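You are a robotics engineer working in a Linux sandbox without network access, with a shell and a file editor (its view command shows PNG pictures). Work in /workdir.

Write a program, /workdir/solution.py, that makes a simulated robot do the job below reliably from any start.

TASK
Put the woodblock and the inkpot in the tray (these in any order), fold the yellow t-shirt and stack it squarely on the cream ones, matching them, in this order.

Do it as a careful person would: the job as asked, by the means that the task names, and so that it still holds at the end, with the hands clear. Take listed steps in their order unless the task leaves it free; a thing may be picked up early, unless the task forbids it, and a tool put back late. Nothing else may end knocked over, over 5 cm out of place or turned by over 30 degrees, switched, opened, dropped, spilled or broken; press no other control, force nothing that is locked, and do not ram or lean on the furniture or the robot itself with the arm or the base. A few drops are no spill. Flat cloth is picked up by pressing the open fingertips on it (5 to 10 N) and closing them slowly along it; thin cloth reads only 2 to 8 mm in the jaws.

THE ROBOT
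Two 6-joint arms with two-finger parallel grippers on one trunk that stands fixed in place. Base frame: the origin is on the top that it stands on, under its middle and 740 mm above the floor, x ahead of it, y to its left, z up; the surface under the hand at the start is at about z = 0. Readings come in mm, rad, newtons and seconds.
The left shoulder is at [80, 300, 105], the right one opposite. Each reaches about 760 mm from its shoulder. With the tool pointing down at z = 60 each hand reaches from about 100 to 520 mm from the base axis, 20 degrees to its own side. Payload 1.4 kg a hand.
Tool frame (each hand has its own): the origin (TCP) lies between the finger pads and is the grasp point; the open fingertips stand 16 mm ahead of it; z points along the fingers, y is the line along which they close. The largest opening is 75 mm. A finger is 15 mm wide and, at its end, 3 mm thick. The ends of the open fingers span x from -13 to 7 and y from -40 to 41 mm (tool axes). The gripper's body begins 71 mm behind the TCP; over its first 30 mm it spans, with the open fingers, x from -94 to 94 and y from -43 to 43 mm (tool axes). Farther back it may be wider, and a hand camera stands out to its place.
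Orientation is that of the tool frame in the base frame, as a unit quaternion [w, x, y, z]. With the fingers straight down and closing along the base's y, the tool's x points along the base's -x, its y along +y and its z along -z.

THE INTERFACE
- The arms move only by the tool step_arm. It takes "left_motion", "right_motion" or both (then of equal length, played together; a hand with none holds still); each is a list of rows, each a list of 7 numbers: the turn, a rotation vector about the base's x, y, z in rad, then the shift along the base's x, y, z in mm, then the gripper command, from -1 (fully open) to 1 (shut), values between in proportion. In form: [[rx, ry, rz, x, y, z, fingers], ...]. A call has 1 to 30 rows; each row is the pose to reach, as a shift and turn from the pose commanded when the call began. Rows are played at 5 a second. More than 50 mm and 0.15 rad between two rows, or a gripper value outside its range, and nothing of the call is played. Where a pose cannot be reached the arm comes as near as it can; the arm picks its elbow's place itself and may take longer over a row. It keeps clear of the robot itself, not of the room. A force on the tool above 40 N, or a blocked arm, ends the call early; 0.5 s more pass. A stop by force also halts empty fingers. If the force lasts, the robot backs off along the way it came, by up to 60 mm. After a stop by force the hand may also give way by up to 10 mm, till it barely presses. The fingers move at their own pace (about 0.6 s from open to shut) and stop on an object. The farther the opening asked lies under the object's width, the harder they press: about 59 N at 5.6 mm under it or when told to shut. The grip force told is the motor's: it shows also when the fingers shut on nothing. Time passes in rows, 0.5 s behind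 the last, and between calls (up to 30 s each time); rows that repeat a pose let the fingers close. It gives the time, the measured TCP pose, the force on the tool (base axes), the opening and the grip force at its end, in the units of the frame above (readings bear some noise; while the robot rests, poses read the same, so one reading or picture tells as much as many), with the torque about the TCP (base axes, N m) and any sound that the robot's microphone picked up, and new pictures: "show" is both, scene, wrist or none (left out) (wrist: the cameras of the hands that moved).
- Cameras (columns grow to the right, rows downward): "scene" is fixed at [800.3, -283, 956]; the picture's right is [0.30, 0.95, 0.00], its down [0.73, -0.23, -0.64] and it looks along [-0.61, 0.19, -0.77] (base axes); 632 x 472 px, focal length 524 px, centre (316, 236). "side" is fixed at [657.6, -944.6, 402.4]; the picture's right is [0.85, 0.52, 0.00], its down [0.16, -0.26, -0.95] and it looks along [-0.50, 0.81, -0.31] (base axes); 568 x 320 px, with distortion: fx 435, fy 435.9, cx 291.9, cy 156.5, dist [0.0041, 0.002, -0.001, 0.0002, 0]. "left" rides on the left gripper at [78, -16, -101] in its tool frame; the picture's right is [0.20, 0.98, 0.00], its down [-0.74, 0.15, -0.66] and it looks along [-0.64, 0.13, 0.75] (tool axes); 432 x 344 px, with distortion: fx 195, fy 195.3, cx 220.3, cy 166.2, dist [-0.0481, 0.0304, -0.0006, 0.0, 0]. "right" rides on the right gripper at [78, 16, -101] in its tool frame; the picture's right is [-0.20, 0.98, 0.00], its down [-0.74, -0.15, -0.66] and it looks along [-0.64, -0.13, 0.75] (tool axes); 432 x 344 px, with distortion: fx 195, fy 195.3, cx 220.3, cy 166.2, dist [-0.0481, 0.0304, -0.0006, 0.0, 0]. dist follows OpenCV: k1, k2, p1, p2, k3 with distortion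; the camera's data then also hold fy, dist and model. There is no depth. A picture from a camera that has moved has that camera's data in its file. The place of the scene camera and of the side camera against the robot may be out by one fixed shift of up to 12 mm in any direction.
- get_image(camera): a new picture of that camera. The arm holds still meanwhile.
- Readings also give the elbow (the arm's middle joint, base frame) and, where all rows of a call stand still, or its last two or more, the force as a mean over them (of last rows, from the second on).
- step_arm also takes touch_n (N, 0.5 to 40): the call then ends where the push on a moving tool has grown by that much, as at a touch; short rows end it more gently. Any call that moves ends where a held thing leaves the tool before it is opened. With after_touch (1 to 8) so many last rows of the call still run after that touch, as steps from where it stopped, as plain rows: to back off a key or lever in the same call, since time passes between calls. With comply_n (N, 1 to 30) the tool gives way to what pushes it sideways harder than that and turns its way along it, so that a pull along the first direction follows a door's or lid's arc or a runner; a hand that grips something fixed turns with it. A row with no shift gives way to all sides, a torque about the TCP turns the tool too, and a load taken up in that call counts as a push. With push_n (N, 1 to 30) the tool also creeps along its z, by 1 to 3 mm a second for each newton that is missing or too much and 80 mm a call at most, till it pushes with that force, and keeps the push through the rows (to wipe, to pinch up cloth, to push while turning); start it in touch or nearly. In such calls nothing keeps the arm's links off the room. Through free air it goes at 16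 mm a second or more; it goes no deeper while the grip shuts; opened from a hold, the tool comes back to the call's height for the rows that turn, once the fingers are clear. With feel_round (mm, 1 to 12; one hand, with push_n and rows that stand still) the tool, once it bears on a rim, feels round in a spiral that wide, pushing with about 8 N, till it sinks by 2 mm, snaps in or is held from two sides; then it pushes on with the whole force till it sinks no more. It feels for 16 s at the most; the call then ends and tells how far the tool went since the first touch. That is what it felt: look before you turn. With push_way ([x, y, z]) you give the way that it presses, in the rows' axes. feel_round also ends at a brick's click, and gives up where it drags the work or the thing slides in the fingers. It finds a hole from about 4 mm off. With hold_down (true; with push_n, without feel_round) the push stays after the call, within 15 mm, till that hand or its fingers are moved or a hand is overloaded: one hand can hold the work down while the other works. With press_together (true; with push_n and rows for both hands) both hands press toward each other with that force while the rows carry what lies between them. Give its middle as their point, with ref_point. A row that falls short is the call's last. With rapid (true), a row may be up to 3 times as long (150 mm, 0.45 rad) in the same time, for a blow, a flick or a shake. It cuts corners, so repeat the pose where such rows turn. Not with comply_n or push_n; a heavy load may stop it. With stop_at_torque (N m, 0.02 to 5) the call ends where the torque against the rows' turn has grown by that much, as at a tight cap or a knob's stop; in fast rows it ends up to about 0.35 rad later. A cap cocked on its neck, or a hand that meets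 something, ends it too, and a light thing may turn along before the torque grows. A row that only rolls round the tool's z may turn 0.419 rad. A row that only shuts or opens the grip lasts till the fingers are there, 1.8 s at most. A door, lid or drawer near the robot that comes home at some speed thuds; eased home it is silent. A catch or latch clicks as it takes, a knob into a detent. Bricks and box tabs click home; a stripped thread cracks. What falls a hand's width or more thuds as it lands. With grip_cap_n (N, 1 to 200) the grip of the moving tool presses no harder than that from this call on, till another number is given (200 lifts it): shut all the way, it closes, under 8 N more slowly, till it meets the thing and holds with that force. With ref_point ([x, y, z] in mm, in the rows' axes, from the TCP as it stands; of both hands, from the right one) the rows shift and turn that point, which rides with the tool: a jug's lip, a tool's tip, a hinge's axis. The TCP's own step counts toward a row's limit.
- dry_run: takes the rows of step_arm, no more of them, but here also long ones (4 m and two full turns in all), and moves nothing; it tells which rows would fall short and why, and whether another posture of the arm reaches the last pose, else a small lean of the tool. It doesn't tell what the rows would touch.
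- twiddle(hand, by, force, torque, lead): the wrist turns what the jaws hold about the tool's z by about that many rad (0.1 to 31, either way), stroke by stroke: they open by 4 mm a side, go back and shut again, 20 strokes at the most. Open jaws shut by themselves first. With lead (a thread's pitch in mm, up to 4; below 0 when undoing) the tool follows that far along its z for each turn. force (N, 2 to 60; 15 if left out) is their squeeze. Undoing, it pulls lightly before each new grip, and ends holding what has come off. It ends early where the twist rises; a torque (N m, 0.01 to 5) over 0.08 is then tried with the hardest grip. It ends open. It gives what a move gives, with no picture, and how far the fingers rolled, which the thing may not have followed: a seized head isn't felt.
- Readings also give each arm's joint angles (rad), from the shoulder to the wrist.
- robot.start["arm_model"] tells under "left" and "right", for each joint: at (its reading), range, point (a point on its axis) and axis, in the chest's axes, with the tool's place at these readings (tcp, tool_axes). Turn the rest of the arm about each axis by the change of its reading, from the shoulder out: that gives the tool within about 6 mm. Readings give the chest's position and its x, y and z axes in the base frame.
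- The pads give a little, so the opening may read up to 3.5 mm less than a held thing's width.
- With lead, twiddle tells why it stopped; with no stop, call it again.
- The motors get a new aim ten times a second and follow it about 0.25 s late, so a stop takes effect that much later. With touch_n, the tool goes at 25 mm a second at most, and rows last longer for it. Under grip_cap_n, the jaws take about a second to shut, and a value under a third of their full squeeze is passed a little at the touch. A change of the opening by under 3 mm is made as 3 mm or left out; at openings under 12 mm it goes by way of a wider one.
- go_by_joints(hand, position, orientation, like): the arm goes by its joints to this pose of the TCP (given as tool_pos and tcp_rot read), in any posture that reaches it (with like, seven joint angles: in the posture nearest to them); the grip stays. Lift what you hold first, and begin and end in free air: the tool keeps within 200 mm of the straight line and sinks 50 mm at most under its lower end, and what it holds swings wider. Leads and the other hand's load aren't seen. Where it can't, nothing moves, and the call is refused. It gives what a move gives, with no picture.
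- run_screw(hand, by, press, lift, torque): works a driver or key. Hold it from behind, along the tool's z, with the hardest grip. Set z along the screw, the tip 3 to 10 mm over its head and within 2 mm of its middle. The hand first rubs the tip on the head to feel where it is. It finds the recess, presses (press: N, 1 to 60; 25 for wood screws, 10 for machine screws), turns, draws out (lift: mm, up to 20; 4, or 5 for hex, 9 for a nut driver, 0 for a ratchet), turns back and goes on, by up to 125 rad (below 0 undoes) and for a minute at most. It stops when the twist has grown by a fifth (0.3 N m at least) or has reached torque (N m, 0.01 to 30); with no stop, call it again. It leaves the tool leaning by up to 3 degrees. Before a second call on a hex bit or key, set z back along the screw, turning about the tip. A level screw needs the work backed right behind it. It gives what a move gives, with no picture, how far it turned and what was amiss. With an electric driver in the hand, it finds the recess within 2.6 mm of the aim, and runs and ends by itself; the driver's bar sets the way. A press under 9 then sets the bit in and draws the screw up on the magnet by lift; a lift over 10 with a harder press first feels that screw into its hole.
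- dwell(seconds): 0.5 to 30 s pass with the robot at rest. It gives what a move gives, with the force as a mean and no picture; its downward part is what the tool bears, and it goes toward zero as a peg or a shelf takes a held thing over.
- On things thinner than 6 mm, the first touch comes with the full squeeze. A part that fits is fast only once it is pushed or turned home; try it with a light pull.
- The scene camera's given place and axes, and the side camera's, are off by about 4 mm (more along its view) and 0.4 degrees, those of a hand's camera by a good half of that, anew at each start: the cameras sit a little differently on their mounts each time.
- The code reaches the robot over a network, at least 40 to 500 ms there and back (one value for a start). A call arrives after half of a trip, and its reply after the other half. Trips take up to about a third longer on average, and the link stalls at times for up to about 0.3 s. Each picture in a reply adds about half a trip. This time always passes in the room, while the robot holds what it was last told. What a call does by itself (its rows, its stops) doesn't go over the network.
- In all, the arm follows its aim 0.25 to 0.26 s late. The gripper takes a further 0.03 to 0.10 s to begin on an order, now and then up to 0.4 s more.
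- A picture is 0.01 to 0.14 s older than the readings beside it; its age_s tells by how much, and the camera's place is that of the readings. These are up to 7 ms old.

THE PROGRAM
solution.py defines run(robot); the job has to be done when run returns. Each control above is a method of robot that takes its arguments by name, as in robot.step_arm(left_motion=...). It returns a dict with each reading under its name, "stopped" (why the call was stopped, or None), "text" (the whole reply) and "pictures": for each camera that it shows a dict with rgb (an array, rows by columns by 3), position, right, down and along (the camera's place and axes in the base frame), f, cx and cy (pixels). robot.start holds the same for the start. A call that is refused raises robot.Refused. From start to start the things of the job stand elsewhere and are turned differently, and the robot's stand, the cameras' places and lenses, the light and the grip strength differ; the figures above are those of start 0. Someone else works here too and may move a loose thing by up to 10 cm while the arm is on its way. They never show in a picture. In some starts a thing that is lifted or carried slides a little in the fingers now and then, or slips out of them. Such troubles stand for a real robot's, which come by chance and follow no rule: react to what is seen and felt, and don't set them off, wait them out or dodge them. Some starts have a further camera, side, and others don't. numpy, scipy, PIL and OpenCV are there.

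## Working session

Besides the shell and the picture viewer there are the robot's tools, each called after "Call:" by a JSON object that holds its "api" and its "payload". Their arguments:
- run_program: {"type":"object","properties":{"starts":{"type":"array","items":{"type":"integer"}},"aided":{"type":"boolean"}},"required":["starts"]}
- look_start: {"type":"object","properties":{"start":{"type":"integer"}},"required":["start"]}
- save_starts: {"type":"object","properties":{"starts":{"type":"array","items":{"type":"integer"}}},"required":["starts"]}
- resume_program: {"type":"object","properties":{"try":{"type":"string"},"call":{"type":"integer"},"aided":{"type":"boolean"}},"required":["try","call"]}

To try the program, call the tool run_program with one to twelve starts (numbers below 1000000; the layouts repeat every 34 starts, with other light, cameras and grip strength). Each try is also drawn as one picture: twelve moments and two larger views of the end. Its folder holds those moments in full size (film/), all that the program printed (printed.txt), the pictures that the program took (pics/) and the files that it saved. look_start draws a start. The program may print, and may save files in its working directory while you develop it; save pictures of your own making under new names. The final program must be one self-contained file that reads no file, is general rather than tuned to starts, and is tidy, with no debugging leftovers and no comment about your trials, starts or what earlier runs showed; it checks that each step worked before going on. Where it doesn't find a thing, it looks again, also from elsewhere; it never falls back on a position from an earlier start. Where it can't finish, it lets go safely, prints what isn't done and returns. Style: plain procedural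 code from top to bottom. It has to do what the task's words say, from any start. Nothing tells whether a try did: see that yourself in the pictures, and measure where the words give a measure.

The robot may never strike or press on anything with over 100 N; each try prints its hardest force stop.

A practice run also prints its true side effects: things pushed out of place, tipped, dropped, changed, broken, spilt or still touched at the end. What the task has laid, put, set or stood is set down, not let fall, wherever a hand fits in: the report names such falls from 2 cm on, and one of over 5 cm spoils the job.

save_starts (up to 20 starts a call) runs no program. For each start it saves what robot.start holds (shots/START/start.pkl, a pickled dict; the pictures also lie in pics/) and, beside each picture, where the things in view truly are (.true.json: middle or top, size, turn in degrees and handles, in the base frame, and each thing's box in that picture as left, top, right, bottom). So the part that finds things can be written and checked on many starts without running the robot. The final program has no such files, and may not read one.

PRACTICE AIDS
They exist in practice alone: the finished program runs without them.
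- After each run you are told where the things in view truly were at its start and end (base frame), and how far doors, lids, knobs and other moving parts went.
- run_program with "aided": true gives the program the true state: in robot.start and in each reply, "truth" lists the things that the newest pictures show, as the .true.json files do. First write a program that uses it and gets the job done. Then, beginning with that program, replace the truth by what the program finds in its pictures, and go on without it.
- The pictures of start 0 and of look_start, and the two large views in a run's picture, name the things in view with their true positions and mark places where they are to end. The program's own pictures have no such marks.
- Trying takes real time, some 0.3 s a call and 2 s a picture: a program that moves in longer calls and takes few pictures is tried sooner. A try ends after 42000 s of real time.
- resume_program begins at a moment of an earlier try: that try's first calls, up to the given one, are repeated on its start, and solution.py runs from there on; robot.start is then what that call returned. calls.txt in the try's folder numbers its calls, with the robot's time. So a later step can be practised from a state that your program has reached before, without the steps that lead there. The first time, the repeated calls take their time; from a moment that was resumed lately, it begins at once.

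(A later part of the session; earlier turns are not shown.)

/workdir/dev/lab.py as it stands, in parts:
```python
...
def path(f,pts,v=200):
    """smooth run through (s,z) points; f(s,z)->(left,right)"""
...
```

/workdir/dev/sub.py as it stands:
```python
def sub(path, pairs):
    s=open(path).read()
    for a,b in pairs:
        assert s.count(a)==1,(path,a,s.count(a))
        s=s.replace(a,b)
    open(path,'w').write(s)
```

```bash
cd /workdir; cat src/e_shirt.py src/f_run.py
```

```text
# ---------------------------------------------------------------- the shirt

# From the shirt's middle: where its shoulders are held (and how far inside its edge), and the line of the left fold.
SHOULDERS, INSET, FOLD_LINE = {"left": 111.0, "right": -128.0}, 5.0, 90.0
# The halved shirt: its length, how far from its ends the hands take it, and how far to the pile's right it lies.
LENGTH, FROM_END, SHIFT = 228.0, {"left": 27.0, "right": 79.0}, 42.0
# The hands' way that halves the shirt: how far beyond the collar's place, how high above the pile, what share
# of HEM_LAG the right hand stays behind, and what share of HEM_SLANT both keep to the left.
HALVING = [(70, 420, 1, 1), (170, 370, 1, 0.7), (258, 307, 1, 0.2), (266, 228, 0.3, 0), (256, 217, 0.3, 0)]
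HEM_LAG, HEM_SLANT = 45.0, 35.0
# The hands' way that folds the sides: how far left of the pile's middle, how high above it, and the left one's lag.
FOLDING = [(60, 372, 16), (40, 295, 16), (-106, 162, 8), (-101, 154, 8), (61, 28, 0), (71, 12, 0)]
LAST_HOLD = FOLDING[-1][0]
# How many times more a hand sags when it is held high than when it presses on the pile, and how far above its
# fingertips the joint is at which it droops.
SAG, DROOP_LEVER = {"left": 1.8, "right": 2.8}, 230.0
# The heading along which the cuff that is taken sticks out of the heap.
SLEEVE_HEADING = 108.0


def see_shirt(frame, length, width, z):
    """A map of the shirt, which is expected in or near this rectangle."""
    for camera in views(frame, length, width, z):
        shirt = shirt_map(camera, z)
        if (shirt > 0).sum() > 1000:
            return shirt
    raise Trouble("the shirt is nowhere to be seen")


def find_cuff():
    """The end of the heap's sleeve that lies toward the left arm."""
    heap = GRID[shirt_map(now["overview"], 20) > 0]
    if len(heap) < 1000:
        heap = GRID[see_shirt(BASE["right"] + [240, -150, 0], 400, 600, 20) > 0]
    return end_of(see_shirt((*heap.mean(0), 0), 300, 340, 3), SLEEVE_HEADING, 32)


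def take_cuff():
    """Pinches the middle of that sleeve's cuff with the right hand. Returns where."""
    corner = None
    # If the hand does not see the cuff where the scene camera has twice seen it, it follows its own camera.
    for afresh in (True, True, False, False):
        expected = find_cuff() if afresh or corner is None else corner
        yaw = min(15, radial("right", expected) + 80)
        leans = hover({"right": expected}, {"right": [(yaw, 0)]}, 0, 34)
        corner = end_of(shirt_map(look("right"), 3), SLEEVE_HEADING, 32, expected)
        if corner is not None and np.linalg.norm(corner - expected) < 45:
            cuff = corner + 20 * unit(SLEEVE_HEADING + 97)
            pinch({"right": cuff}, 0, leans, 34, (1.5, 9), 8, {"right": [-8 * unit(SLEEVE_HEADING)] * 2}, {})
            return cuff
    raise Trouble("the sleeve is not to be seen")


def drag_out(pile):
    """Drags the heap by its sleeve till it lies beside the pile, which draws the collar and the shoulders out.

    Returns the frame in which the collar is to be expected.
    """
    cuff, yaw = take_cuff(), here("right")[3]
    # A heap near the robot is first drawn outward, so that the right hand finds room at its shoulder.
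    outward = max(270 - cuff[0], 0)
    beside_pile = np.clip(placed(pile, -70, -76)[1] - 0.2 * outward, -96, max(cuff[1] + 290, -40))
    end = np.array([372 + 0.27 * outward, max(beside_pile, cuff[1] + 220)])
    first = cuff + 60 * unit(95 if cuff[0] > 230 or cuff[1] > -300 else 50)
    second = (335 + 0.66 * outward, max(first[1] + 30, end[1] - 178 - 0.15 * outward))
    # The sleeve stays taut as it comes down, so that its cuff does not fall on the shoulder.
    low, last_leg = 16 + np.clip(in_frame(pile, end)[1] + 180, 0, PILE_TOP), unit(58)
    spots = [(*first, 190), (*second, 145), (*(end - 80 * last_leg), 128), (*(end - 28 * last_leg), low + 40),
             (*end, low)]
    # On its way the hand turns as far as its wrist allows, which takes the twist out of the sleeve.
    way = [(*cuff, 190, yaw)] + [(*spot, min(radial("right", spot) + 108, yaw + 170)) for spot in spots]
    aside = [here("left"), here("left"), (290, max(end[1] + 270, 220), 170, 0)]
    carry({"right": way, "left": aside}, 250, leans=upright("right", way[-1]))
    let_go(["right"], 40)
    return np.array([*end, 0]) - [150, 175, 6] + outward * np.array([-0.25, 0.25, -0.14])


def see_collar(guess):
    """The frame of the collar, which is expected near guess."""
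    for camera in views((*placed(guess, 70, 0), guess[2]), 240, 460, 4):
        misfit, collar = find_collar(shirt_map(camera, 4), guess, np.array([50, 50, 22]), (-128, 128), 12)
        now.setdefault("notes", []).append(("collar1", misfit, collar, guess))  # dev
        if misfit < 6:
            return collar
    raise Trouble("the collar is not to be seen")


def shoulder_point(collar, across):
    """A point just inside the shirt's upper edge, so far from its middle, and the heading from the edge inward."""
    inward = collar[2] - np.sign(across) * 25
    return placed(collar, np.interp(abs(across), EDGE_ACROSS, EDGE_BELOW), across) + INSET * unit(inward), inward


def aim_at_shoulder(hand, collar, pile):
    """Where to pinch a shoulder, as the hand that hovers over it sees it."""
    camera = look(hand)
    shirt = shirt_map(camera, 4) * (np.linalg.norm(GRID - tip_of(hand)[:2], axis=-1) < 125)
    shirt = np.where(behind_pile(camera, pile), np.maximum(shirt, 0), shirt)
    closer = find_collar(shirt, collar, np.array([17, 17, 5]), (-125, 125), 4.5)[1]
    now.setdefault("notes", []).append(("collar2", 0, in_frame(collar, closer)))  # dev
    return inside_edge(shirt, *shoulder_point(closer, SHOULDERS[hand]), INSET, 20)


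def halving_way(hand, target, taut, droop):
    """A hand's waypoints from where the shirt hangs to where its collar lies at target; taut parts the hands."""
    # The hem hangs narrower than it is, and its right part touches down later, beside the pile.
    outward, lag = (1, 0) if hand == "left" else (-1, HEM_LAG)
    below, across = shoulder_point((0, 0, 0), SHOULDERS[hand])[0] + [0, outward * taut]
    first = max(10 - lag, reach(target - [0, 0, 90], hand, -across - HEM_SLANT, 225))
    path = [(first, HEM_SLANT, 495 - below), (first, HEM_SLANT, 440 - below)]
    path += [(max(along - behind * lag, first + 45), slant * HEM_SLANT, height - below)
             for along, height, behind, slant in HALVING]
    path += [(below + 18, 0, 28), (below, 0, 8)]
    path = [np.add(spot, [0, *allowance(droop, spot[2])]) for spot in path]
    return [(*placed(target, along, across + aside), PILE_TOP + height) for along, aside, height in path]


def take_shoulders(collar, target, pile, droops):
    """Pinches both shoulders, with yaws that also serve for laying the shirt down with its collar at target."""
    points, yaws, nudges = {}, {}, {}
    for hand, across in SHOULDERS.items():
        points[hand], inward = shoulder_point(collar, across)
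        hanging, *_, end = halving_way(hand, target, 0, droops[hand])
        yaws[hand] = []
        for yaw, cost in yaws_for(hand, points[hand], inward + 10 * (hand == "left"), 25):
            later = yaw + target[2] - collar[2]
            strain = arm_shape(hand, np.array(hanging), attitude(later, LEANS[:, None], SWAYS))[0].min()
            yaws[hand].append((yaw, cost + max(strain - 1, 0) / 2 + grip_options(hand, end, [(later, 0)])[0][0]))
        to_neck = unit(heading_of(collar[:2] - points[hand]))
        nudges[hand] = (5 * to_neck + 7 * unit(inward), 8 * to_neck - 4 * unit(inward))
    # Close beside the pile, the open fingers hover higher.
    leans = hover(points, yaws, np.clip(in_frame(pile, points["left"])[1] + PILE_WIDTH / 2 + 45, 0, 25), 60)
    pinch({hand: aim_at_shoulder(hand, collar, pile) for hand in HANDS}, 0, leans, 28, (1.1, 3.6), 8, nudges, {})


def shortfall(collar):
    """How far short of its due length the halved shirt is plainly seen to end."""
    camera = look("scene")
    lines = [[placed(collar, LENGTH - short, across) for short in range(50)] for across in (0, 45, 90)]
    bare = from_above(camera, likeness(camera, "shirt"), PILE_TOP + 10, lines) < -0.3
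    now.setdefault("notes", []).append(("short", np.cumprod(bare, axis=1).sum(1)))  # dev
    return np.median(np.cumprod(bare, axis=1).sum(1))


def halve(target, droops):
    """Hangs the shirt from its shoulders and lays it down, its collar at target and its lower half under its chest.

    Returns the frame in which the collar has been laid.
    """
    line = tip_of("left") - tip_of("right")
    places = {hand: shoulder_point((0, 0, 0), across)[0] for hand, across in SHOULDERS.items()}
    between = places["left"] - places["right"]
    taut = (np.linalg.norm(line[:2]) - np.linalg.norm(between)) / 2 + 2
    ways = {}
    for hand in HANDS:
        yaw = here(hand)[3] + target[2] + heading_of(between) - heading_of(line)
        path = [(*spot, yaw) for spot in halving_way(hand, target, taut, droops[hand])]
        ways[hand] = [tip_of(hand) + [0, 0, 90], (370, tip_of(hand)[1], 440), (340, path[0][1], path[0][2])] + path
    leans = best_grips({hand: grip_options(hand, way[-2][:3], [(way[-2][3], 0)]) for hand, way in ways.items()})[2]
    carry({hand: ways[hand][:4] for hand in HANDS}, 300, wait=3)
    outward = {hand: ways[hand][4:-3] for hand in HANDS}
    for _ in range(2):
        carry(outward, 200, wait=1)
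        carry({hand: ways[hand][-3:-1] for hand in HANDS}, 200, leans=leans)
        carry({hand: ways[hand][-1:] for hand in HANDS}, 100, leans=leans)
        lack = shortfall(target)
        if lack < 17:
            break
        # The hem has landed too near: the hands go back, and rise higher so as to draw it after them.
        outward = {hand: [way[-2], way[-3], np.add(way[-5], [0, 0, 1.3 * lack, 0]), way[-4]]
                   for hand, way in ways.items()}
    tips = {hand: tip_of(hand)[:2] - droops[hand] * unit(target[2] + 90) for hand in HANDS}
    heading = heading_of(tips["left"] - tips["right"]) - heading_of(between)
    collar = np.mean([placed((*tips[hand], heading), *-places[hand]) for hand in HANDS], 0)
    let_go(HANDS, 34)
    return np.append(collar, heading)


def halved_length(collar):
    """How far from its collar the halved shirt's fold lies."""
    shirt = see_shirt((*placed(collar, LENGTH / 2, 0), collar[2]), 280, 360, PILE_TOP + 10)
    lengths = [320 - edge_along(shirt, placed(collar, 320, across), collar[2] + 180, 200) for across in (0, 60, 90)]
    now.setdefault("notes", []).append(("lengths", lengths, collar))  # dev
    length = np.nanmedian(lengths + [LENGTH])
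    if abs(length - LENGTH) > 65:
        raise Trouble("the shirt has not come to lie in half")
    return length


def take_side(collar, length, pile, droops):
    """Pinches the halved shirt through all its layers on the line of its left fold.

    Returns the frame of its middle, and how far each hand sags, as told by the height that it reads on the pile.
    """
    ends, sags = [], {}
    for hand, end, inward, inset, least in (("left", length, -1, 27, 3.0), ("right", 0, 1, 52, 3.8)):
        point = placed(collar, end + inward * FROM_END[hand], FOLD_LINE + droops[hand])
        leans = hover({hand: point}, {hand: yaws_for(hand, point, collar[2] + 90, 15)}, PILE_TOP, 60, right=18)
        closer = inside_edge(shirt_map(look(hand), PILE_TOP + 10), point, collar[2] + 90 - 90 * inward, inset, 22)
        now.setdefault("notes", []).append(("aim", hand, in_frame(collar, point), in_frame(collar, closer)))  # dev
        point += 0.8 * (closer - point)
        ends.append(in_frame(collar, point)[0] - inward * FROM_END[hand])
        # The fingers must not press on the rounded end of the pile.
        point -= max(in_frame(pile, point)[0] - PILE_LENGTH / 2 + 22, 0) * unit(collar[2])
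        # Only fingers that press alike take the lowest layers with them.
        pinch({hand: point}, PILE_TOP + allowance(droops[hand], 0)[1], leans, 60, (least, 60), 10,
              {hand: [12 * inward * unit(collar[2])] * 2}, {hand: np.degrees(droops[hand] / DROOP_LEVER)})
        sags[hand] = SAG[hand] * np.clip(tip_of(hand)[2] - PILE_TOP - 6, -4, 11)
    now.setdefault("notes", []).append(("sags", sags))  # dev
    return np.array([*placed(collar, np.mean(ends), 0), collar[2]]), sags


def fold_sides(middle, pile, droops, sags):
    """Hangs the halved shirt from the line of its left fold and lays it on the pile, both sides under its middle."""
    ways = {}
    # The end without the sleeve touches down later, so its hand stays behind the other.
    for hand, taut, lags in (("left", 2, True), ("right", -8, False)):
        along, held = in_frame(middle, tip_of(hand))
        spots = [(*placed(middle, along, held - aside), height) for aside, height in ((20, 100), (50, 300))]
        spots += [(*placed(pile, along + taut, across + lag * lags + allowance(droops[hand], height)[0]), height)
                  for across, height, lag in FOLDING]
        yaw = here(hand)[3] + pile[2] - middle[2]
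        ways[hand] = [(x, y, PILE_TOP + height + allowance(sags[hand], height)[1], yaw) for x, y, height in spots]
    # The right hand ends upright; the left one makes room.
    leans = upright("right", ways["right"][-1])
    carry({hand: ways[hand][:3] for hand in HANDS}, 250, wait=5)
    carry({hand: ways[hand][3:5] for hand in HANDS}, 200, wait=1)
    carry({hand: ways[hand][5:7] for hand in HANDS}, 200, leans=leans)
    carry({hand: ways[hand][7:] for hand in HANDS}, 100, leans=leans)
    let_go(HANDS, 24)


def pat(pile):
    """Presses the loops of the folds flat, all round the stack."""
    half = [(-50, 68), (20, 68), (84, 68), (84, 22)]
    spots = [placed(pile, along, side * across) for side in (1, -1) for along, across in half[::side]]
    for hand in HANDS:
        mine = [spot for spot in spots if (hand == "left") == (np.linalg.norm(spot - BASE["left"][:2]) < 530)]
        if mine:
            hover({hand: mine[0]}, {hand: [(radial(hand, mine[0]), 0)]}, PILE_TOP + 30, 30)
            move({hand: [(*spot, PILE_TOP + height, radial(hand, spot))
                         for spot in mine for height in (66, 8, 8, 8, 66, 66)]}, 350)


def flaws(pile):
    """What is seen to be wrong with the folded shirt's outline, in words; empty if it is neat."""
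    camera = clear_view(pile, 330, 300, PILE_TOP + 6)
    shirt = np.minimum(shirt_map(camera, PILE_TOP + 6), shirt_map(camera, PILE_TOP + 20))
    if (shirt > 0).sum() < 2000:
        return ["it is not seen on the pile"]
    # What an arm hides of the pile's top is not held against it.
    points, size = in_frame(pile, GRID), np.array([PILE_LENGTH, PILE_WIDTH])
    points = points[(shirt > 0) | (shirt == 0) & (abs(points) < size / 2 - 8).all(-1)]
    low, high = np.percentile(points, [0.1, 99.9], axis=0)
    fill = cv2.contourArea(cv2.convexHull(points.astype(np.float32))) / np.prod(high - low)
    now.setdefault("notes", []).append(("outline", low, high, fill * 100))  # dev
    checks = {"its size is not that of the pile": abs(high - low - size).max() > 25,
              "its edges are not those of the pile": max(abs(low + size / 2).max(), abs(high - size / 2).max()) > 25,
              "it is not square": fill < 0.84}
    return [words for words, wrong in checks.items() if wrong]


def sight_pile(pile):
    """Each hand looks at the pile's corner where it will lay the shirt.

    Returns how far the pile's frame is out, and how far each hand droops; only the right one reaches far for it.
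    """
    errors = {}
    for hand, along in (("left", 80), ("right", -60)):
        point = placed(pile, along, LAST_HOLD)
        yaws = yaws_for(hand, point, pile[2] + 90, 15)
        if grip_options(hand, (*point, PILE_TOP + 18), yaws)[0][0] < 2:
            hover({hand: point}, {hand: yaws}, PILE_TOP - 18, 75)
            error = in_frame(pile, pile_beside(hand, pile))
            now.setdefault("notes", []).append(("sight", hand, error, pile.copy()))  # dev
            errors |= {hand: error} if np.linalg.norm(error) < {"left": 55, "right": 80}[hand] else {}
    left = errors.get("left", errors.get("right", np.zeros(2)) / 2)
    more = np.clip(errors.get("right", left) - left, -20, 42)
    shift = placed(pile, *(0.9 * left + more * [0.25, 0.1])) - pile[:2]
    return np.append(shift, 0), {"left": 0, "right": 0.9 * more[1]}


# ---------------------------------------------------------------- the board that bears the tray and the pile

# How far from the tray the loaded board balances when it is pushed.
BALANCE, BALANCE_WITH_SHIRT = 104.0, 122.0


def survey(tray):
    """Looks over the board round this frame. Returns the frames of the tray and the pile."""
    now["overview"] = clear_view((*placed(tray, 130, 60), 0), 380, 420, 30)
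    seen = find("tray", now["overview"])
    tray = now["tray"] = locate("tray", tray, 200, 300) if seen is None else seen
    pile = find("pile", now["overview"], (placed(tray, 190, 0), 150))
    now["overview shows pile"] = pile is not None
    return tray, locate("pile", (*placed(tray, 190, 0), 0), 300, 300) if pile is None else pile


def board_under(tray, balance):
    """The board's frame, at the point where it balances."""
    return np.array([*placed(tray, balance, 0), tray[2]])


def push_board(board, goal, extra):
    """Pushes the board by its side with shut fingers, one stroke toward goal and extra beyond. Returns that stroke."""
    along, across = in_frame(board, goal)
    way, whole = np.sign(across), abs(across) + extra
    length = whole / np.ceil(whole / 125)
    forward = np.clip(along / abs(across), -0.27, 0.27) * unit(board[2]) + way * unit(board[2] + 90)
    # The board goes only a little slantwise, so on a long way it is steered toward its goal.
    bearing = wrap(heading_of(goal[:2] - board[:2]) - 90 * way)
    heading = goal[2] + np.clip(np.clip(goal[2], bearing - 5, bearing + 5) - goal[2], -whole / 25, whole / 25)
    steer = np.clip(280 * (heading - board[2]) / length, -10, 22)
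    touch = placed(board, way * steer, 0) - BOARD_WIDTH / 2 * forward
    corners = touch + np.outer([-52, 0, length, length - 28], forward)
    # The hand is tilted away from the pile, and its fingertips glide on the table.
    poses = list(product(HANDS, (0, -10, 10, 20)))
    costs = [abs(lean) / 50 + sum(arm_shape(hand, tip, attitude(board[2], lean, 15 * way))[0]
                                  for tip in at_height(corners[::2], HOVER)) for hand, lean in poses]
    hand, lean = poses[np.argmin(costs)]
    axes = attitude(board[2], lean, 15 * way)
    way_in = swing(hand, (*corners[0], 110), board[2], 0) + [(*corners[0], PILE_TOP + 15)]
    move(giving_way({hand: way_in}), 500, {hand: lean})
    play(soften({hand: [(tip, axes, 0) for tip in at_height([corners[0]] * 5, [50, 36, 24, 13, 5])]}))
    is_down = tip_of(hand)[2] < 20 and not now["stopped"]
    if is_down:
        legs = [np.linspace(a, b, count) for a, b, count in zip(corners, corners[1:], (5, int(length / 7) + 2, 3))]
        spots = at_height(np.vstack([corners[0], *legs]), tip_of(hand)[2])
        play({hand: [(tip, tool_axes(hand), 0) for tip in spots]}, push_n=1, push_way=[0, 0, -1])
    play({hand: [(tip_of(hand) + [0, 0, rise], tool_axes(hand), rise / 2) for rise in (15, 45)]})
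    now.setdefault("notes", []).append(("push", hand, lean, min(costs), length * forward))  # dev
    return length * forward * is_down


def slide_board(tray, balance, may_overshoot=False):
    """Slides the board till the tray on it stands at this frame."""
    goal, board = board_under(tray, balance), board_under(now["tray"], balance)
    extra, first = 14, in_frame(board, goal)[1]
    for _ in range(10):
        lack = in_frame(board, goal)[1]
        if abs(lack) < 20 or may_overshoot and lack * first < 0:
            return
        stroke = push_board(board, goal, extra)
        now["tray"] = locate("tray", now["tray"] + [*stroke, 0], 140, 260)
        before, board = board, board_under(now["tray"], balance)
        # The fingers fall short by about as much on each stroke.
        extra = np.clip(np.linalg.norm(stroke) - abs(in_frame(before, board)[1]), 0, 60)
        now.setdefault("notes", []).append(("slid", in_frame(board, goal), board[2] - goal[2]))  # dev
    raise Trouble("the board does not slide to its place")


def bring_near(frames, room):
    """Slides the board, by room at most, till the right hand reaches across the pile, the first of the frames on it.

    Returns these frames as they lie then.
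    """
    slant = np.clip(-10, frames[0][2] - 12, frames[0][2])
    lack = min(room, -reach(np.append(placed(frames[0], -42, 68), slant), "right", 0, 485))
    if lack < 45:
        return frames
    before = now["tray"] = locate("tray", now["tray"], 140, 240)
    slide_board(before + [*(lack * unit(slant - 90)), 0], BALANCE, may_overshoot=True)
    return [np.append(placed(now["tray"], *in_frame(before, frame)), frame[2] + now["tray"][2] - before[2])
            for frame in frames]


# ---------------------------------------------------------------- the job

def put_down():
    """Lowers whatever the hands still hold onto what lies below, and lets go."""
    ways = {}
    for hand in filter(holds, HANDS):
        along, across = in_frame(now["tray"], tip_of(hand))
        low = 15 + (abs(across) < 130) * (PILE_TOP if along > 60 else TRAY_FLOOR)
        ways[hand] = [(*tip_of(hand)[:2], min(tip_of(hand)[2], low))]
    if ways:
        move(ways, 150)
        let_go(ways, 65)


def stack_shirt(tray, pile):
    """Folds the shirt in half and then on both sides, on the pile; a far board is moved over for that, and back."""
    room = -in_frame(tray, find_cuff())[1] - BOARD_WIDTH / 2 - 195
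    try:
        bring_near([pile], room)
        pile = survey(now["tray"])[1]
        shift, droops = sight_pile(pile)
        pile = pile + shift
        if now["overview shows pile"]:
            # All else that the scene camera sees is out by as much.
            tray, now["tray"], now["scene shift"] = tray + shift, now["tray"] + shift, shift
        target = np.append(placed(pile, -LENGTH / 2 - 10, -SHIFT), pile[2])
        now.setdefault("notes", []).append(("target", target, PILE_TOP, 1))  # dev
        take_shoulders(see_collar(drag_out(pile)), target, pile, droops)
        pile, collar = bring_near([pile, halve(target, droops)], np.inf)
        middle, sags = take_side(collar, halved_length(collar), pile, droops)
        fold_sides(middle, pile, droops, sags)
        pat(pile)
        wrong = flaws(pile)
    finally:
        put_down()
        slide_board(tray, BALANCE_WITH_SHIRT)
    if wrong:
        raise Trouble(f"the shirt is not neat: {', '.join(wrong)}")


def run(robot):
    """Does the job, or prints what is left of it."""
    now.update(robot.start, robot=robot, scene=robot.start["pictures"]["scene"], opening=dict.fromkeys(HANDS, 75.0))
    now["table"] = {name: table_hues(robot.start["pictures"][name]) for name in ("scene", *HANDS)}
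    now["scene shift"] = np.zeros(3)
    left_to_do = ["put the inkpot in the tray", "put the woodblock in the tray", "fold and stack the shirt"]
    try:
        tray = find("tray", look("scene"))
        pile = survey(locate("tray", np.array([250, 100, 0]), 300, 600) if tray is None else tray)[1]
        across = -40
        for name in ("inkpot", "woodblock"):
            across = np.copysign(40, -stow(name, across, pile))
            left_to_do.pop(0)
        play({"left": [(tip_of("left") + [0, 0, 10], tool_axes("left"), 60)]}, grip_cap_n=200)
        stack_shirt(*survey(now["tray"]))
    except (Trouble, robot.Refused) as trouble:
        put_down()
        print(f"Stopped: {trouble}. Not done: {'; '.join(left_to_do)}.")
```

```bash
cd /workdir; python3 - <<'E'
import sys; sys.path.insert(0,'dev')
from sub import sub
sub('src/e_shirt.py',[("if lack < 17:","if lack < 16:")])
E
dev/build.sh; python3 dev/lint.py; awk 'length>120' solution.py; grep -n "notes\|# dev" solution.py | head; wc -l solution.py; diff solution.py dev/clean025.py; cp solution.py dev/clean026.py; rm -rf dev/src026; cp -r src dev/src026
```

```text
1266 solution.py
unused top {'run'}
1266 solution.py
1017c1017
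<         if lack < 16:
---
>         if lack < 17:
```

Call:
{"api": "run_program", "payload": {"starts": [395,396,397,398,399,400,401,402,403,404,405,406]}}

```text
start 395: the program ran to its end; ended at 168 s after 65 calls; force stops 0; side effects: none; picture: runs/026_start395/film.png
truly, at the start (base frame, mm): woodblock middle [433.0, 279.0, 10.0], turned -105.0 degrees; tray top [150.0, -19.0, 10.0], turned 96.0 degrees; inkpot middle [282.0, 274.0, 20.0], turned -77.0 degrees; yellow t-shirt middle [148.0, -576.0, 32.0], its own corners (two of the hem, then the upper outer ends) [[227.0, -576.0, 1.0], [154.0, -580.0, 1.0], [103.0, -475.0, 1.0], [198.0, -656.0, 1.0]], the middle of its top edge [65.0, -550.0, 5.0], 20% lying open; folded cream t-shirt middle [342.0, 5.0, 37.0], turned 97.0 degrees; folded cream t-shirt middle [333.0, -3.0, 16.0], turned 96.0 degrees; stock board middle [279.0, -5.0, 3.0], turned 96.0 degrees; purple block middle [300.0, 605.0, 12.0], turned -178.0 degrees; tray middle [150.0, -19.0, 17.0], turned 96.0 degrees; address label middle [165.0, 665.0, 75.0], turned 90.0 degrees
truly, at the end (base frame, mm): woodblock middle [147.0, 8.0, 20.0], turned -172.0 degrees; tray top [150.0, -19.0, 10.0], turned 96.0 degrees; inkpot middle [154.0, -67.0, 30.0], turned -62.0 degrees; yellow t-shirt middle [370.0, 21.0, 59.0], its own corners (two of the hem, then the upper outer ends) [[383.0, 40.0, 49.0], [428.0, 4.0, 70.0], [281.0, -13.0, 65.0], [330.0, 47.0, 55.0]], the middle of its top edge [264.0, -30.0, 89.0], 29% lying open; folded cream t-shirt middle [343.0, 3.0, 37.0], turned 96.0 degrees; stock board middle [279.0, -5.0, 3.0], turned 96.0 degrees; folded cream t-shirt middle [333.0, -3.0, 16.0], turned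 96.0 degrees; tray middle [150.0, -19.0, 17.0], turned 96.0 degrees; purple block middle [300.0, 605.0, 12.0], turned -178.0 degrees
truly, parts that move: door lever turns from 0 (shut) to 40 (open) degrees: -0 at the start, -0 to -0 on the way, -0 at the end
Stopped: the shirt is not neat: its size is not that of the pile, its edges are not those of the pile. Not done: fold and stack the shirt.

start 396: the program ran to its end; ended at 135 s after 54 calls; force stops 0; side effects: none; picture: runs/026_start396/film.png
truly, at the start (base frame, mm): woodblock middle [478.0, 219.0, 10.0], turned -89.0 degrees; tray top [202.0, 34.0, 10.0], turned 75.0 degrees; inkpot middle [326.0, 237.0, 20.0], turned -102.0 degrees; yellow t-shirt middle [189.0, -551.0, 32.0], its own corners (two of the hem, then the upper outer ends) [[267.0, -567.0, 1.0], [194.0, -557.0, 1.0], [166.0, -443.0, 1.0], [223.0, -639.0, 1.0]], the middle of its top edge [113.0, -509.0, 5.0], 21% lying open; purple block middle [350.0, 555.0, 12.0], turned -178.0 degrees; folded cream t-shirt middle [389.0, -15.0, 37.0], turned 75.0 degrees; folded cream t-shirt middle [383.0, -12.0, 16.0], turned 74.0 degrees; stock board middle [327.0, 0.0, 3.0], turned 75.0 degrees; tray middle [202.0, 34.0, 17.0], turned 75.0 degrees; address label middle [215.0, 615.0, 75.0], turned 90.0 degrees; label feeder middle [189.0, 615.0, 38.0], turned 90.0 degrees
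truly, at the end (base frame, mm): woodblock middle [208.0, 71.0, 20.0], turned -14.0 degrees; tray top [202.0, 34.0, 10.0], turned 75.0 degrees; inkpot middle [191.0, -6.0, 30.0], turned -103.0 degrees; yellow t-shirt middle [390.0, -12.0, 60.0], its own corners (two of the hem, then the upper outer ends) [[291.0, 10.0, 49.0], [333.0, 8.0, 51.0], [413.0, -25.0, 57.0], [371.0, 12.0, 51.0]], the middle of its top edge [279.0, 21.0, 45.0], 29% lying open; folded cream t-shirt middle [390.0, -15.0, 37.0], turned 75.0 degrees; stock board middle [327.0, 0.0, 3.0], turned 75.0 degrees; folded cream t-shirt middle [383.0, -12.0, 16.0], turned 74.0 degrees; tray middle [202.0, 34.0, 17.0], turned 75.0 degrees; purple block middle [350.0, 555.0, 12.0], turned -178.0 degrees; address label middle [215.0, 615.0, 75.0], turned 90.0 degrees; label feeder middle [189.0, 615.0, 38.0], turned 90.0 degrees

start 397: the program ran to its end; ended at 176 s after 69 calls; force stops 0; side effects: none; picture: runs/026_start397/film.png
truly, at the start (base frame, mm): woodblock middle [460.0, 314.0, 10.0], turned -82.0 degrees; inkpot middle [365.0, 348.0, 20.0], turned -72.0 degrees; yellow t-shirt middle [273.0, -422.0, 32.0], its own corners (two of the hem, then the upper outer ends) [[352.0, -419.0, 1.0], [279.0, -426.0, 1.0], [225.0, -323.0, 1.0], [326.0, -500.0, 1.0]], the middle of its top edge [190.0, -398.0, 5.0], 20% lying open; folded cream t-shirt middle [433.0, 110.0, 37.0], turned 82.0 degrees; stock board middle [370.0, 117.0, 3.0], turned 81.0 degrees; folded cream t-shirt middle [426.0, 116.0, 16.0], turned 80.0 degrees; tray middle [241.0, 138.0, 17.0], turned 81.0 degrees; purple block middle [400.0, 705.0, 12.0], turned -178.0 degrees
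truly, at the end (base frame, mm): woodblock middle [242.0, 170.0, 20.0], turned -9.0 degrees; inkpot middle [230.0, 93.0, 30.0], turned -87.0 degrees; yellow t-shirt middle [438.0, 105.0, 62.0], its own corners (two of the hem, then the upper outer ends) [[339.0, 89.0, 49.0], [376.0, 126.0, 49.0], [463.0, 114.0, 49.0], [436.0, 91.0, 55.0]], the middle of its top edge [332.0, 102.0, 56.0], 28% lying open; tray middle [237.0, 129.0, 17.0], turned 82.0 degrees; stock board middle [366.0, 112.0, 3.0], turned 82.0 degrees; folded cream t-shirt middle [430.0, 105.0, 37.0], turned 82.0 degrees; folded cream t-shirt middle [422.0, 111.0, 16.0], turned 81.0 degrees

start 398: the program ran to its end; ended at 194 s after 71 calls; force stops 0; side effects: none; picture: runs/026_start398/film.png
truly, at the start (base frame, mm): woodblock middle [450.0, 298.0, 10.0], turned -78.0 degrees; tray top [212.0, 78.0, 10.0], turned 96.0 degrees; inkpot middle [345.0, 315.0, 20.0], turned -99.0 degrees; yellow t-shirt middle [197.0, -521.0, 32.0], its own corners (two of the hem, then the upper outer ends) [[275.0, -529.0, 1.0], [203.0, -526.0, 1.0], [164.0, -415.0, 1.0], [238.0, -606.0, 1.0]], the middle of its top edge [118.0, -485.0, 5.0], 20% lying open; folded cream t-shirt middle [404.0, 100.0, 37.0], turned 97.0 degrees; folded cream t-shirt middle [395.0, 94.0, 16.0], turned 95.0 degrees; stock board middle [341.0, 92.0, 3.0], turned 96.0 degrees; tray middle [212.0, 78.0, 17.0], turned 96.0 degrees; purple block middle [350.0, 655.0, 12.0], turned -178.0 degrees
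truly, at the end (base frame, mm): woodblock middle [210.0, 110.0, 20.0], turned 7.0 degrees; tray top [212.0, 73.0, 10.0], turned 96.0 degrees; inkpot middle [221.0, 34.0, 30.0], turned -95.0 degrees; yellow t-shirt middle [409.0, 105.0, 59.0], its own corners (two of the hem, then the upper outer ends) [[307.0, 64.0, 49.0], [349.0, 74.0, 56.0], [420.0, 120.0, 61.0], [388.0, 141.0, 48.0]], the middle of its top edge [295.0, 103.0, 51.0], 28% lying open; folded cream t-shirt middle [404.0, 98.0, 37.0], turned 96.0 degrees; stock board middle [341.0, 90.0, 3.0], turned 96.0 degrees; tray middle [212.0, 73.0, 17.0], turned 96.0 degrees; folded cream t-shirt middle [395.0, 92.0, 16.0], turned 95.0 degrees; purple block middle [350.0, 655.0, 12.0], turned -178.0 degrees; address label middle [215.0, 715.0, 75.0], turned 90.0 degrees

start 399: the program ran to its end; ended at 129 s after 54 calls; force stops 0; side effects: none; picture: runs/026_start399/film.png
truly, at the start (base frame, mm): woodblock middle [405.0, 220.0, 10.0], turned -78.0 degrees; tray top [205.0, -13.0, 10.0], turned 95.0 degrees; inkpot middle [309.0, 199.0, 20.0], turned -72.0 degrees; yellow t-shirt middle [300.0, -613.0, 32.0], its own corners (two of the hem, then the upper outer ends) [[379.0, -615.0, 1.0], [307.0, -617.0, 1.0], [259.0, -510.0, 1.0], [348.0, -694.0, 1.0]], the middle of its top edge [219.0, -583.0, 5.0], 20% lying open; purple block middle [350.0, 555.0, 12.0], turned -178.0 degrees; folded cream t-shirt middle [398.0, 7.0, 37.0], turned 96.0 degrees; folded cream t-shirt middle [389.0, 1.0, 16.0], turned 94.0 degrees; stock board middle [335.0, -1.0, 3.0], turned 95.0 degrees; tray middle [205.0, -13.0, 17.0], turned 95.0 degrees
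truly, at the end (base frame, mm): woodblock middle [202.0, 28.0, 20.0], turned 6.0 degrees; tray top [206.0, -13.0, 10.0], turned 95.0 degrees; inkpot middle [210.0, -51.0, 30.0], turned -44.0 degrees; yellow t-shirt middle [417.0, 21.0, 61.0], its own corners (two of the hem, then the upper outer ends) [[327.0, 4.0, 49.0], [355.0, 4.0, 62.0], [423.0, 15.0, 59.0], [410.0, 22.0, 49.0]], the middle of its top edge [305.0, -1.0, 52.0], 27% lying open; tray middle [206.0, -13.0, 17.0], turned 95.0 degrees; stock board middle [335.0, -1.0, 3.0], turned 95.0 degrees; folded cream t-shirt middle [399.0, 7.0, 37.0], turned 95.0 degrees; folded cream t-shirt middle [389.0, 1.0, 16.0], turned 94.0 degrees; purple block middle [350.0, 555.0, 12.0], turned -178.0 degrees; label feeder middle [189.0, 615.0, 38.0], turned 90.0 degrees

start 400: the program ran to its end; ended at 162 s after 57 calls; force stops 0; side effects: none; picture: runs/026_start400/film.png
truly, at the start (base frame, mm): woodblock middle [473.0, 271.0, 10.0], turned -121.0 degrees; tray top [194.0, 71.0, 10.0], turned 86.0 degrees; inkpot middle [348.0, 332.0, 20.0], turned -77.0 degrees; yellow t-shirt middle [285.0, -526.0, 32.0], its own corners (two of the hem, then the upper outer ends) [[364.0, -532.0, 1.0], [291.0, -530.0, 1.0], [249.0, -421.0, 1.0], [329.0, -609.0, 1.0]], the middle of its top edge [205.0, -493.0, 5.0], 21% lying open; folded cream t-shirt middle [387.0, 58.0, 37.0], turned 86.0 degrees; folded cream t-shirt middle [380.0, 61.0, 16.0], turned 85.0 degrees; stock board middle [324.0, 61.0, 3.0], turned 86.0 degrees; tray middle [194.0, 71.0, 17.0], turned 86.0 degrees; purple block middle [350.0, 655.0, 12.0], turned -178.0 degrees
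truly, at the end (base frame, mm): woodblock middle [196.0, 107.0, 20.0], turned 177.0 degrees; tray top [195.0, 71.0, 10.0], turned 86.0 degrees; inkpot middle [190.0, 33.0, 30.0], turned -87.0 degrees; yellow t-shirt middle [400.0, 48.0, 60.0], its own corners (two of the hem, then the upper outer ends) [[322.0, 48.0, 53.0], [347.0, 45.0, 63.0], [372.0, 20.0, 64.0], [346.0, 101.0, 49.0]], the middle of its top edge [279.0, 73.0, 49.0], 29% lying open; tray middle [195.0, 71.0, 17.0], turned 86.0 degrees; stock board middle [324.0, 61.0, 3.0], turned 86.0 degrees; folded cream t-shirt middle [389.0, 58.0, 37.0], turned 85.0 degrees; folded cream t-shirt middle [381.0, 61.0, 16.0], turned 85.0 degrees

start 401: the program ran to its end; ended at 147 s after 57 calls; force stops 0; side effects: none; picture: runs/026_start401/film.png
truly, at the start (base frame, mm): woodblock middle [463.0, 187.0, 10.0], turned -98.0 degrees; tray top [178.0, 4.0, 10.0], turned 87.0 degrees; inkpot middle [330.0, 233.0, 20.0], turned -54.0 degrees; yellow t-shirt middle [209.0, -607.0, 32.0], its own corners (two of the hem, then the upper outer ends) [[288.0, -606.0, 1.0], [215.0, -611.0, 1.0], [163.0, -507.0, 1.0], [261.0, -686.0, 1.0]], the middle of its top edge [126.0, -582.0, 5.0], 21% lying open; purple block middle [350.0, 555.0, 12.0], turned -178.0 degrees; folded cream t-shirt middle [371.0, -3.0, 37.0], turned 88.0 degrees; folded cream t-shirt middle [364.0, -2.0, 16.0], turned 87.0 degrees; stock board middle [308.0, -2.0, 3.0], turned 87.0 degrees; address label middle [215.0, 615.0, 75.0], turned 90.0 degrees; tray middle [178.0, 4.0, 17.0], turned 87.0 degrees; label feeder middle [189.0, 615.0, 38.0], turned 90.0 degrees
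truly, at the end (base frame, mm): woodblock middle [179.0, 41.0, 20.0], turned -2.0 degrees; tray top [178.0, 4.0, 10.0], turned 87.0 degrees; inkpot middle [183.0, -37.0, 30.0], turned -46.0 degrees; yellow t-shirt middle [388.0, 5.0, 61.0], its own corners (two of the hem, then the upper outer ends) [[323.0, 16.0, 58.0], [324.0, 53.0, 56.0], [368.0, -18.0, 64.0], [369.0, 50.0, 48.0]], the middle of its top edge [269.0, 5.0, 49.0], 28% lying open; purple block middle [350.0, 555.0, 12.0], turned -178.0 degrees; address label middle [215.0, 615.0, 75.0], turned 90.0 degrees; folded cream t-shirt middle [372.0, -3.0, 37.0], turned 87.0 degrees; label feeder middle [189.0, 615.0, 38.0], turned 90.0 degrees; stock board middle [308.0, -2.0, 3.0], turned 87.0 degrees; tray middle [178.0, 4.0, 17.0], turned 87.0 degrees; folded cream t-shirt middle [364.0, -2.0, 16.0], turned 86.0 degrees

start 402: the program ran to its end; ended at 150 s after 60 calls; force stops 0; side effects: none; picture: runs/026_start402/film.png
truly, at the start (base frame, mm): woodblock middle [458.0, 229.0, 10.0], turned -93.0 degrees; tray top [186.0, 32.0, 10.0], turned 81.0 degrees; inkpot middle [345.0, 224.0, 20.0], turned -87.0 degrees; yellow t-shirt middle [242.0, -522.0, 32.0], its own corners (two of the hem, then the upper outer ends) [[321.0, -518.0, 1.0], [249.0, -526.0, 1.0], [192.0, -424.0, 1.0], [297.0, -599.0, 1.0]], the middle of its top edge [158.0, -500.0, 5.0], 20% lying open; purple block middle [350.0, 555.0, 12.0], turned -178.0 degrees; folded cream t-shirt middle [378.0, 4.0, 37.0], turned 82.0 degrees; folded cream t-shirt middle [371.0, 11.0, 16.0], turned 80.0 degrees; stock board middle [314.0, 12.0, 3.0], turned 81.0 degrees; tray middle [186.0, 32.0, 17.0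], turned 81.0 degrees; address label middle [215.0, 615.0, 75.0], turned 90.0 degrees; label feeder middle [189.0, 615.0, 38.0], turned 90.0 degrees
truly, at the end (base frame, mm): woodblock middle [191.0, 74.0, 20.0], turned -8.0 degrees; tray top [186.0, 32.0, 10.0], turned 81.0 degrees; inkpot middle [177.0, -8.0, 30.0], turned -82.0 degrees; yellow t-shirt middle [385.0, 0.0, 58.0], its own corners (two of the hem, then the upper outer ends) [[282.0, -5.0, 49.0], [316.0, 13.0, 49.0], [384.0, -8.0, 61.0], [385.0, 26.0, 49.0]], the middle of its top edge [272.0, 11.0, 50.0], 29% lying open; purple block middle [350.0, 555.0, 12.0], turned -178.0 degrees; tray middle [186.0, 32.0, 17.0], turned 81.0 degrees; address label middle [215.0, 615.0, 75.0], turned 90.0 degrees; stock board middle [315.0, 12.0, 3.0], turned 81.0 degrees; folded cream t-shirt middle [378.0, 3.0, 37.0], turned 81.0 degrees; folded cream t-shirt middle [371.0, 10.0, 16.0], turned 80.0 degrees; label feeder middle [189.0, 615.0, 38.0], turned 90.0 degrees; door lever middle [-272.0, -961.0, 281.0], turned to -0.0 degrees (shut 0.0, open 40.0)
truly, parts that move: door lever turns from 0 (shut) to 40 (open) degrees: -0 at the start, -0 to -0 on the way, -0 at the end

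start 403: the program ran to its end; ended at 262 s after 106 calls; force stops 0; side effects: none; picture: runs/026_start403/film.png
truly, at the start (base frame, mm): woodblock middle [465.0, 569.0, 10.0], turned -88.0 degrees; tray top [270.0, 366.0, 10.0], turned 92.0 degrees; inkpot middle [375.0, 552.0, 20.0], turned -92.0 degrees; yellow t-shirt middle [346.0, -286.0, 32.0], its own corners (two of the hem, then the upper outer ends) [[422.0, -264.0, 1.0], [353.0, -288.0, 1.0], [277.0, -200.0, 1.0], [416.0, -349.0, 1.0]], the middle of its top edge [260.0, -282.0, 5.0], 21% lying open; tray middle [270.0, 366.0, 17.0], turned 92.0 degrees; stock board middle [400.0, 371.0, 3.0], turned 92.0 degrees; address label middle [265.0, 965.0, 75.0], turned 90.0 degrees; label feeder middle [239.0, 965.0, 38.0], turned 90.0 degrees; purple block middle [400.0, 905.0, 12.0], turned -178.0 degrees; folded cream t-shirt middle [463.0, 376.0, 37.0], turned 93.0 degrees; folded cream t-shirt middle [453.0, 372.0, 16.0], turned 92.0 degrees
truly, at the end (base frame, mm): woodblock middle [263.0, 418.0, 20.0], turned 178.0 degrees; tray top [268.0, 378.0, 10.0], turned 89.0 degrees; inkpot middle [259.0, 343.0, 30.0], turned -132.0 degrees; yellow t-shirt middle [472.0, 391.0, 59.0], its own corners (two of the hem, then the upper outer ends) [[365.0, 367.0, 49.0], [408.0, 388.0, 52.0], [483.0, 385.0, 60.0], [455.0, 427.0, 49.0]], the middle of its top edge [363.0, 410.0, 52.0], 28% lying open; tray middle [268.0, 378.0, 17.0], turned 89.0 degrees; stock board middle [402.0, 387.0, 3.0], turned 88.0 degrees; folded cream t-shirt middle [465.0, 385.0, 37.0], turned 89.0 degrees; folded cream t-shirt middle [457.0, 387.0, 16.0], turned 88.0 degrees

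start 404: the program ran to its end; ended at 142 s after 54 calls; force stops 0; side effects: none; picture: runs/026_start404/film.png
truly, at the start (base frame, mm): woodblock middle [451.0, 213.0, 10.0], turned -70.0 degrees; tray top [179.0, 24.0, 10.0], turned 81.0 degrees; inkpot middle [352.0, 189.0, 20.0], turned -103.0 degrees; yellow t-shirt middle [225.0, -582.0, 32.0], its own corners (two of the hem, then the upper outer ends) [[304.0, -578.0, 1.0], [232.0, -586.0, 1.0], [175.0, -484.0, 1.0], [280.0, -659.0, 1.0]], the middle of its top edge [141.0, -560.0, 5.0], 21% lying open; purple block middle [350.0, 555.0, 12.0], turned -178.0 degrees; folded cream t-shirt middle [370.0, -3.0, 37.0], turned 82.0 degrees; folded cream t-shirt middle [363.0, 3.0, 16.0], turned 80.0 degrees; stock board middle [307.0, 4.0, 3.0], turned 81.0 degrees; tray middle [179.0, 24.0, 17.0], turned 81.0 degrees; address label middle [215.0, 615.0, 75.0], turned 90.0 degrees; label feeder middle [189.0, 615.0, 38.0], turned 90.0 degrees
truly, at the end (base frame, mm): woodblock middle [177.0, 63.0, 20.0], turned -6.0 degrees; tray top [179.0, 24.0, 10.0], turned 81.0 degrees; inkpot middle [173.0, -19.0, 30.0], turned -89.0 degrees; yellow t-shirt middle [393.0, -5.0, 59.0], its own corners (two of the hem, then the upper outer ends) [[318.0, -21.0, 54.0], [358.0, 1.0, 66.0], [359.0, -47.0, 64.0], [364.0, 45.0, 49.0]], the middle of its top edge [273.0, 28.0, 51.0], 29% lying open; folded cream t-shirt middle [371.0, -4.0, 37.0], turned 81.0 degrees; stock board middle [307.0, 4.0, 3.0], turned 81.0 degrees; tray middle [179.0, 24.0, 17.0], turned 81.0 degrees; folded cream t-shirt middle [364.0, 3.0, 16.0], turned 80.0 degrees; purple block middle [350.0, 555.0, 12.0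], turned -178.0 degrees; address label middle [215.0, 615.0, 75.0], turned 90.0 degrees; label feeder middle [189.0, 615.0, 38.0], turned 90.0 degrees

start 405: the program ran to its end; ended at 142 s after 53 calls; force stops 0; side effects: none; picture: runs/026_start405/film.png
truly, at the start (base frame, mm): woodblock middle [411.0, 303.0, 10.0], turned -92.0 degrees; tray top [175.0, 21.0, 10.0], turned 110.0 degrees; inkpot middle [327.0, 290.0, 20.0], turned -56.0 degrees; yellow t-shirt middle [259.0, -514.0, 32.0], its own corners (two of the hem, then the upper outer ends) [[338.0, -521.0, 1.0], [265.0, -519.0, 1.0], [224.0, -409.0, 1.0], [302.0, -598.0, 1.0]], the middle of its top edge [179.0, -479.0, 5.0], 21% lying open; folded cream t-shirt middle [356.0, 91.0, 37.0], turned 111.0 degrees; folded cream t-shirt middle [350.0, 87.0, 16.0], turned 110.0 degrees; stock board middle [297.0, 66.0, 3.0], turned 110.0 degrees; tray middle [175.0, 21.0, 17.0], turned 110.0 degrees; purple block middle [350.0, 655.0, 12.0], turned -178.0 degrees
truly, at the end (base frame, mm): woodblock middle [160.0, 55.0, 20.0], turned 22.0 degrees; tray top [176.0, 21.0, 10.0], turned 110.0 degrees; inkpot middle [194.0, -15.0, 30.0], turned -32.0 degrees; yellow t-shirt middle [368.0, 101.0, 60.0], its own corners (two of the hem, then the upper outer ends) [[313.0, 99.0, 55.0], [309.0, 88.0, 64.0], [337.0, 73.0, 62.0], [320.0, 131.0, 52.0]], the middle of its top edge [251.0, 51.0, 48.0], 30% lying open; folded cream t-shirt middle [356.0, 90.0, 37.0], turned 110.0 degrees; folded cream t-shirt middle [350.0, 86.0, 16.0], turned 109.0 degrees; stock board middle [298.0, 66.0, 3.0], turned 110.0 degrees; tray middle [176.0, 21.0, 17.0], turned 110.0 degrees

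start 406: the program ran to its end; ended at 152 s after 54 calls; force stops 0; side effects: none; picture: runs/026_start406/film.png
truly, at the start (base frame, mm): woodblock middle [451.0, 197.0, 10.0], turned -96.0 degrees; tray top [214.0, 43.0, 10.0], turned 87.0 degrees; inkpot middle [324.0, 224.0, 20.0], turned -119.0 degrees; yellow t-shirt middle [227.0, -595.0, 32.0], its own corners (two of the hem, then the upper outer ends) [[305.0, -580.0, 1.0], [234.0, -597.0, 1.0], [165.0, -503.0, 1.0], [292.0, -664.0, 1.0]], the middle of its top edge [141.0, -583.0, 5.0], 20% lying open; folded cream t-shirt middle [407.0, 36.0, 37.0], turned 88.0 degrees; folded cream t-shirt middle [400.0, 37.0, 16.0], turned 87.0 degrees; purple block middle [350.0, 555.0, 12.0], turned -178.0 degrees; stock board middle [343.0, 37.0, 3.0], turned 87.0 degrees; tray middle [214.0, 43.0, 17.0], turned 87.0 degrees; label feeder middle [189.0, 615.0, 38.0], turned 90.0 degrees
truly, at the end (base frame, mm): woodblock middle [214.0, 84.0, 20.0], turned -1.0 degrees; tray top [214.0, 43.0, 10.0], turned 87.0 degrees; inkpot middle [212.0, 5.0, 30.0], turned -103.0 degrees; yellow t-shirt middle [423.0, 33.0, 58.0], its own corners (two of the hem, then the upper outer ends) [[330.0, 8.0, 49.0], [354.0, 29.0, 50.0], [405.0, 7.0, 60.0], [415.0, 66.0, 48.0]], the middle of its top edge [306.0, 43.0, 49.0], 29% lying open; tray middle [214.0, 43.0, 17.0], turned 87.0 degrees; stock board middle [344.0, 37.0, 3.0], turned 87.0 degrees; purple block middle [350.0, 555.0, 12.0], turned -178.0 degrees; folded cream t-shirt middle [408.0, 36.0, 37.0], turned 87.0 degrees; folded cream t-shirt middle [400.0, 37.0, 16.0], turned 86.0 degrees; address label middle [215.0, 615.0, 75.0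], turned 90.0 degrees; label feeder middle [189.0, 615.0, 38.0], turned 90.0 degrees
```

```bash
cd /workdir; cat dev/t62.py; cat dev/ends.txt | tail -5; ls runs | tail -14; cmp solution.py dev/clean026.py && echo same
```

```text
"""end views of clean runs: last scene picture from above in the pile's frame, and the film's last frame"""
from cl import *
run=int(sys.argv[1]);ims=[];labs=[]
END=eval(open('/workdir/dev/ends.txt').read())
for i in map(int,sys.argv[2:]):
    P=np.array(END[i],float);f=files(run,i,'scene')[-1];c=util.load(f)
    ims.append(util.crop(c,np.array([*P[:2],50]),400,420));labs.append('%d cam %s'%(i,c['position'].round().astype(int).tolist()))
    s=np.arange(-170,170,0.8);G=np.stack(np.meshgrid(-s,-s,indexing='ij'),-1);G=P[:2]+G[...,:1]*unit(P[2])+G[...,1:]*unit(P[2]+90)
    im=from_above(c,c['rgb'][...,::-1],60,G).astype(np.uint8)
    q=lambda a,b:(int((170-b)/0.8),int((170-a)/0.8))
    cv2.rectangle(im,q(114,94),q(-114,-94),(255,0,0),1);ims.append(im);labs.append('top')
mont(ims,'/workdir/pics/m.png',4,400,labs)
{375: (435, 248, -11), 376: (402, 40, 0), 377: (432, -13, -10), 378: (414, 34, -3), 379: (409, 83, -6), 380: (362, -27, -12), 381: (395, 32, 0), 382: (452, 321, -2), 383: (339, 77, 6), 384: (425, 372, -1), 385: (414, 128, 9), 374: (360, 42, -3), 386: (366, 27, 1), 387: (382, 62, -1), 388: (369, 33, -13), 389: (388, 93, 13), 390: (371, -19, -6), 391: (353, -2, 1), 392: (374, 79, 9), 393: (407, 203, -2), 394: (365, -21, -2)}025_start393
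025_start394
026_start395
026_start396
026_start397
026_start398
026_start399
026_start400
026_start401
026_start402
026_start403
026_start404
026_start405
026_start406
same
```

```bash
cd /workdir/dev; python3 - <<'E'
d=eval(open('ends.txt').read())
d.update({395:(343,3,6),396:(390,-15,-15),397:(430,105,-8),398:(404,98,6),399:(399,7,5),400:(389,58,-5),401:(372,-3,-3),402:(378,3,-9),403:(465,385,-1),404:(371,-4,-9),405:(356,90,20),406:(408,36,-3)})
open('ends.txt','w').write(repr(d))
E
python3 t62.py 26 395 396 397 398 399 400; cp ../pics/m.png ../pics/m26a.png; python3 t62.py 26 401 402 403 404 405 406; cp ../pics/m.png ../pics/m26b.png; ls -la --time-style=full-iso ../runs/026_start*/film.png | awk '{print $7,$9}'
```

```text
00:00:00.000000000 ../runs/026_start395/film.png
00:00:00.000000000 ../runs/026_start396/film.png
00:00:00.000000000 ../runs/026_start397/film.png
00:00:00.000000000 ../runs/026_start398/film.png
00:00:00.000000000 ../runs/026_start399/film.png
00:00:00.000000000 ../runs/026_start400/film.png
00:00:00.000000000 ../runs/026_start401/film.png
00:00:00.000000000 ../runs/026_start402/film.png
00:00:00.000000000 ../runs/026_start403/film.png
00:00:00.000000000 ../runs/026_start404/film.png
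00:00:00.000000000 ../runs/026_start405/film.png
00:00:00.000000000 ../runs/026_start406/film.png
```

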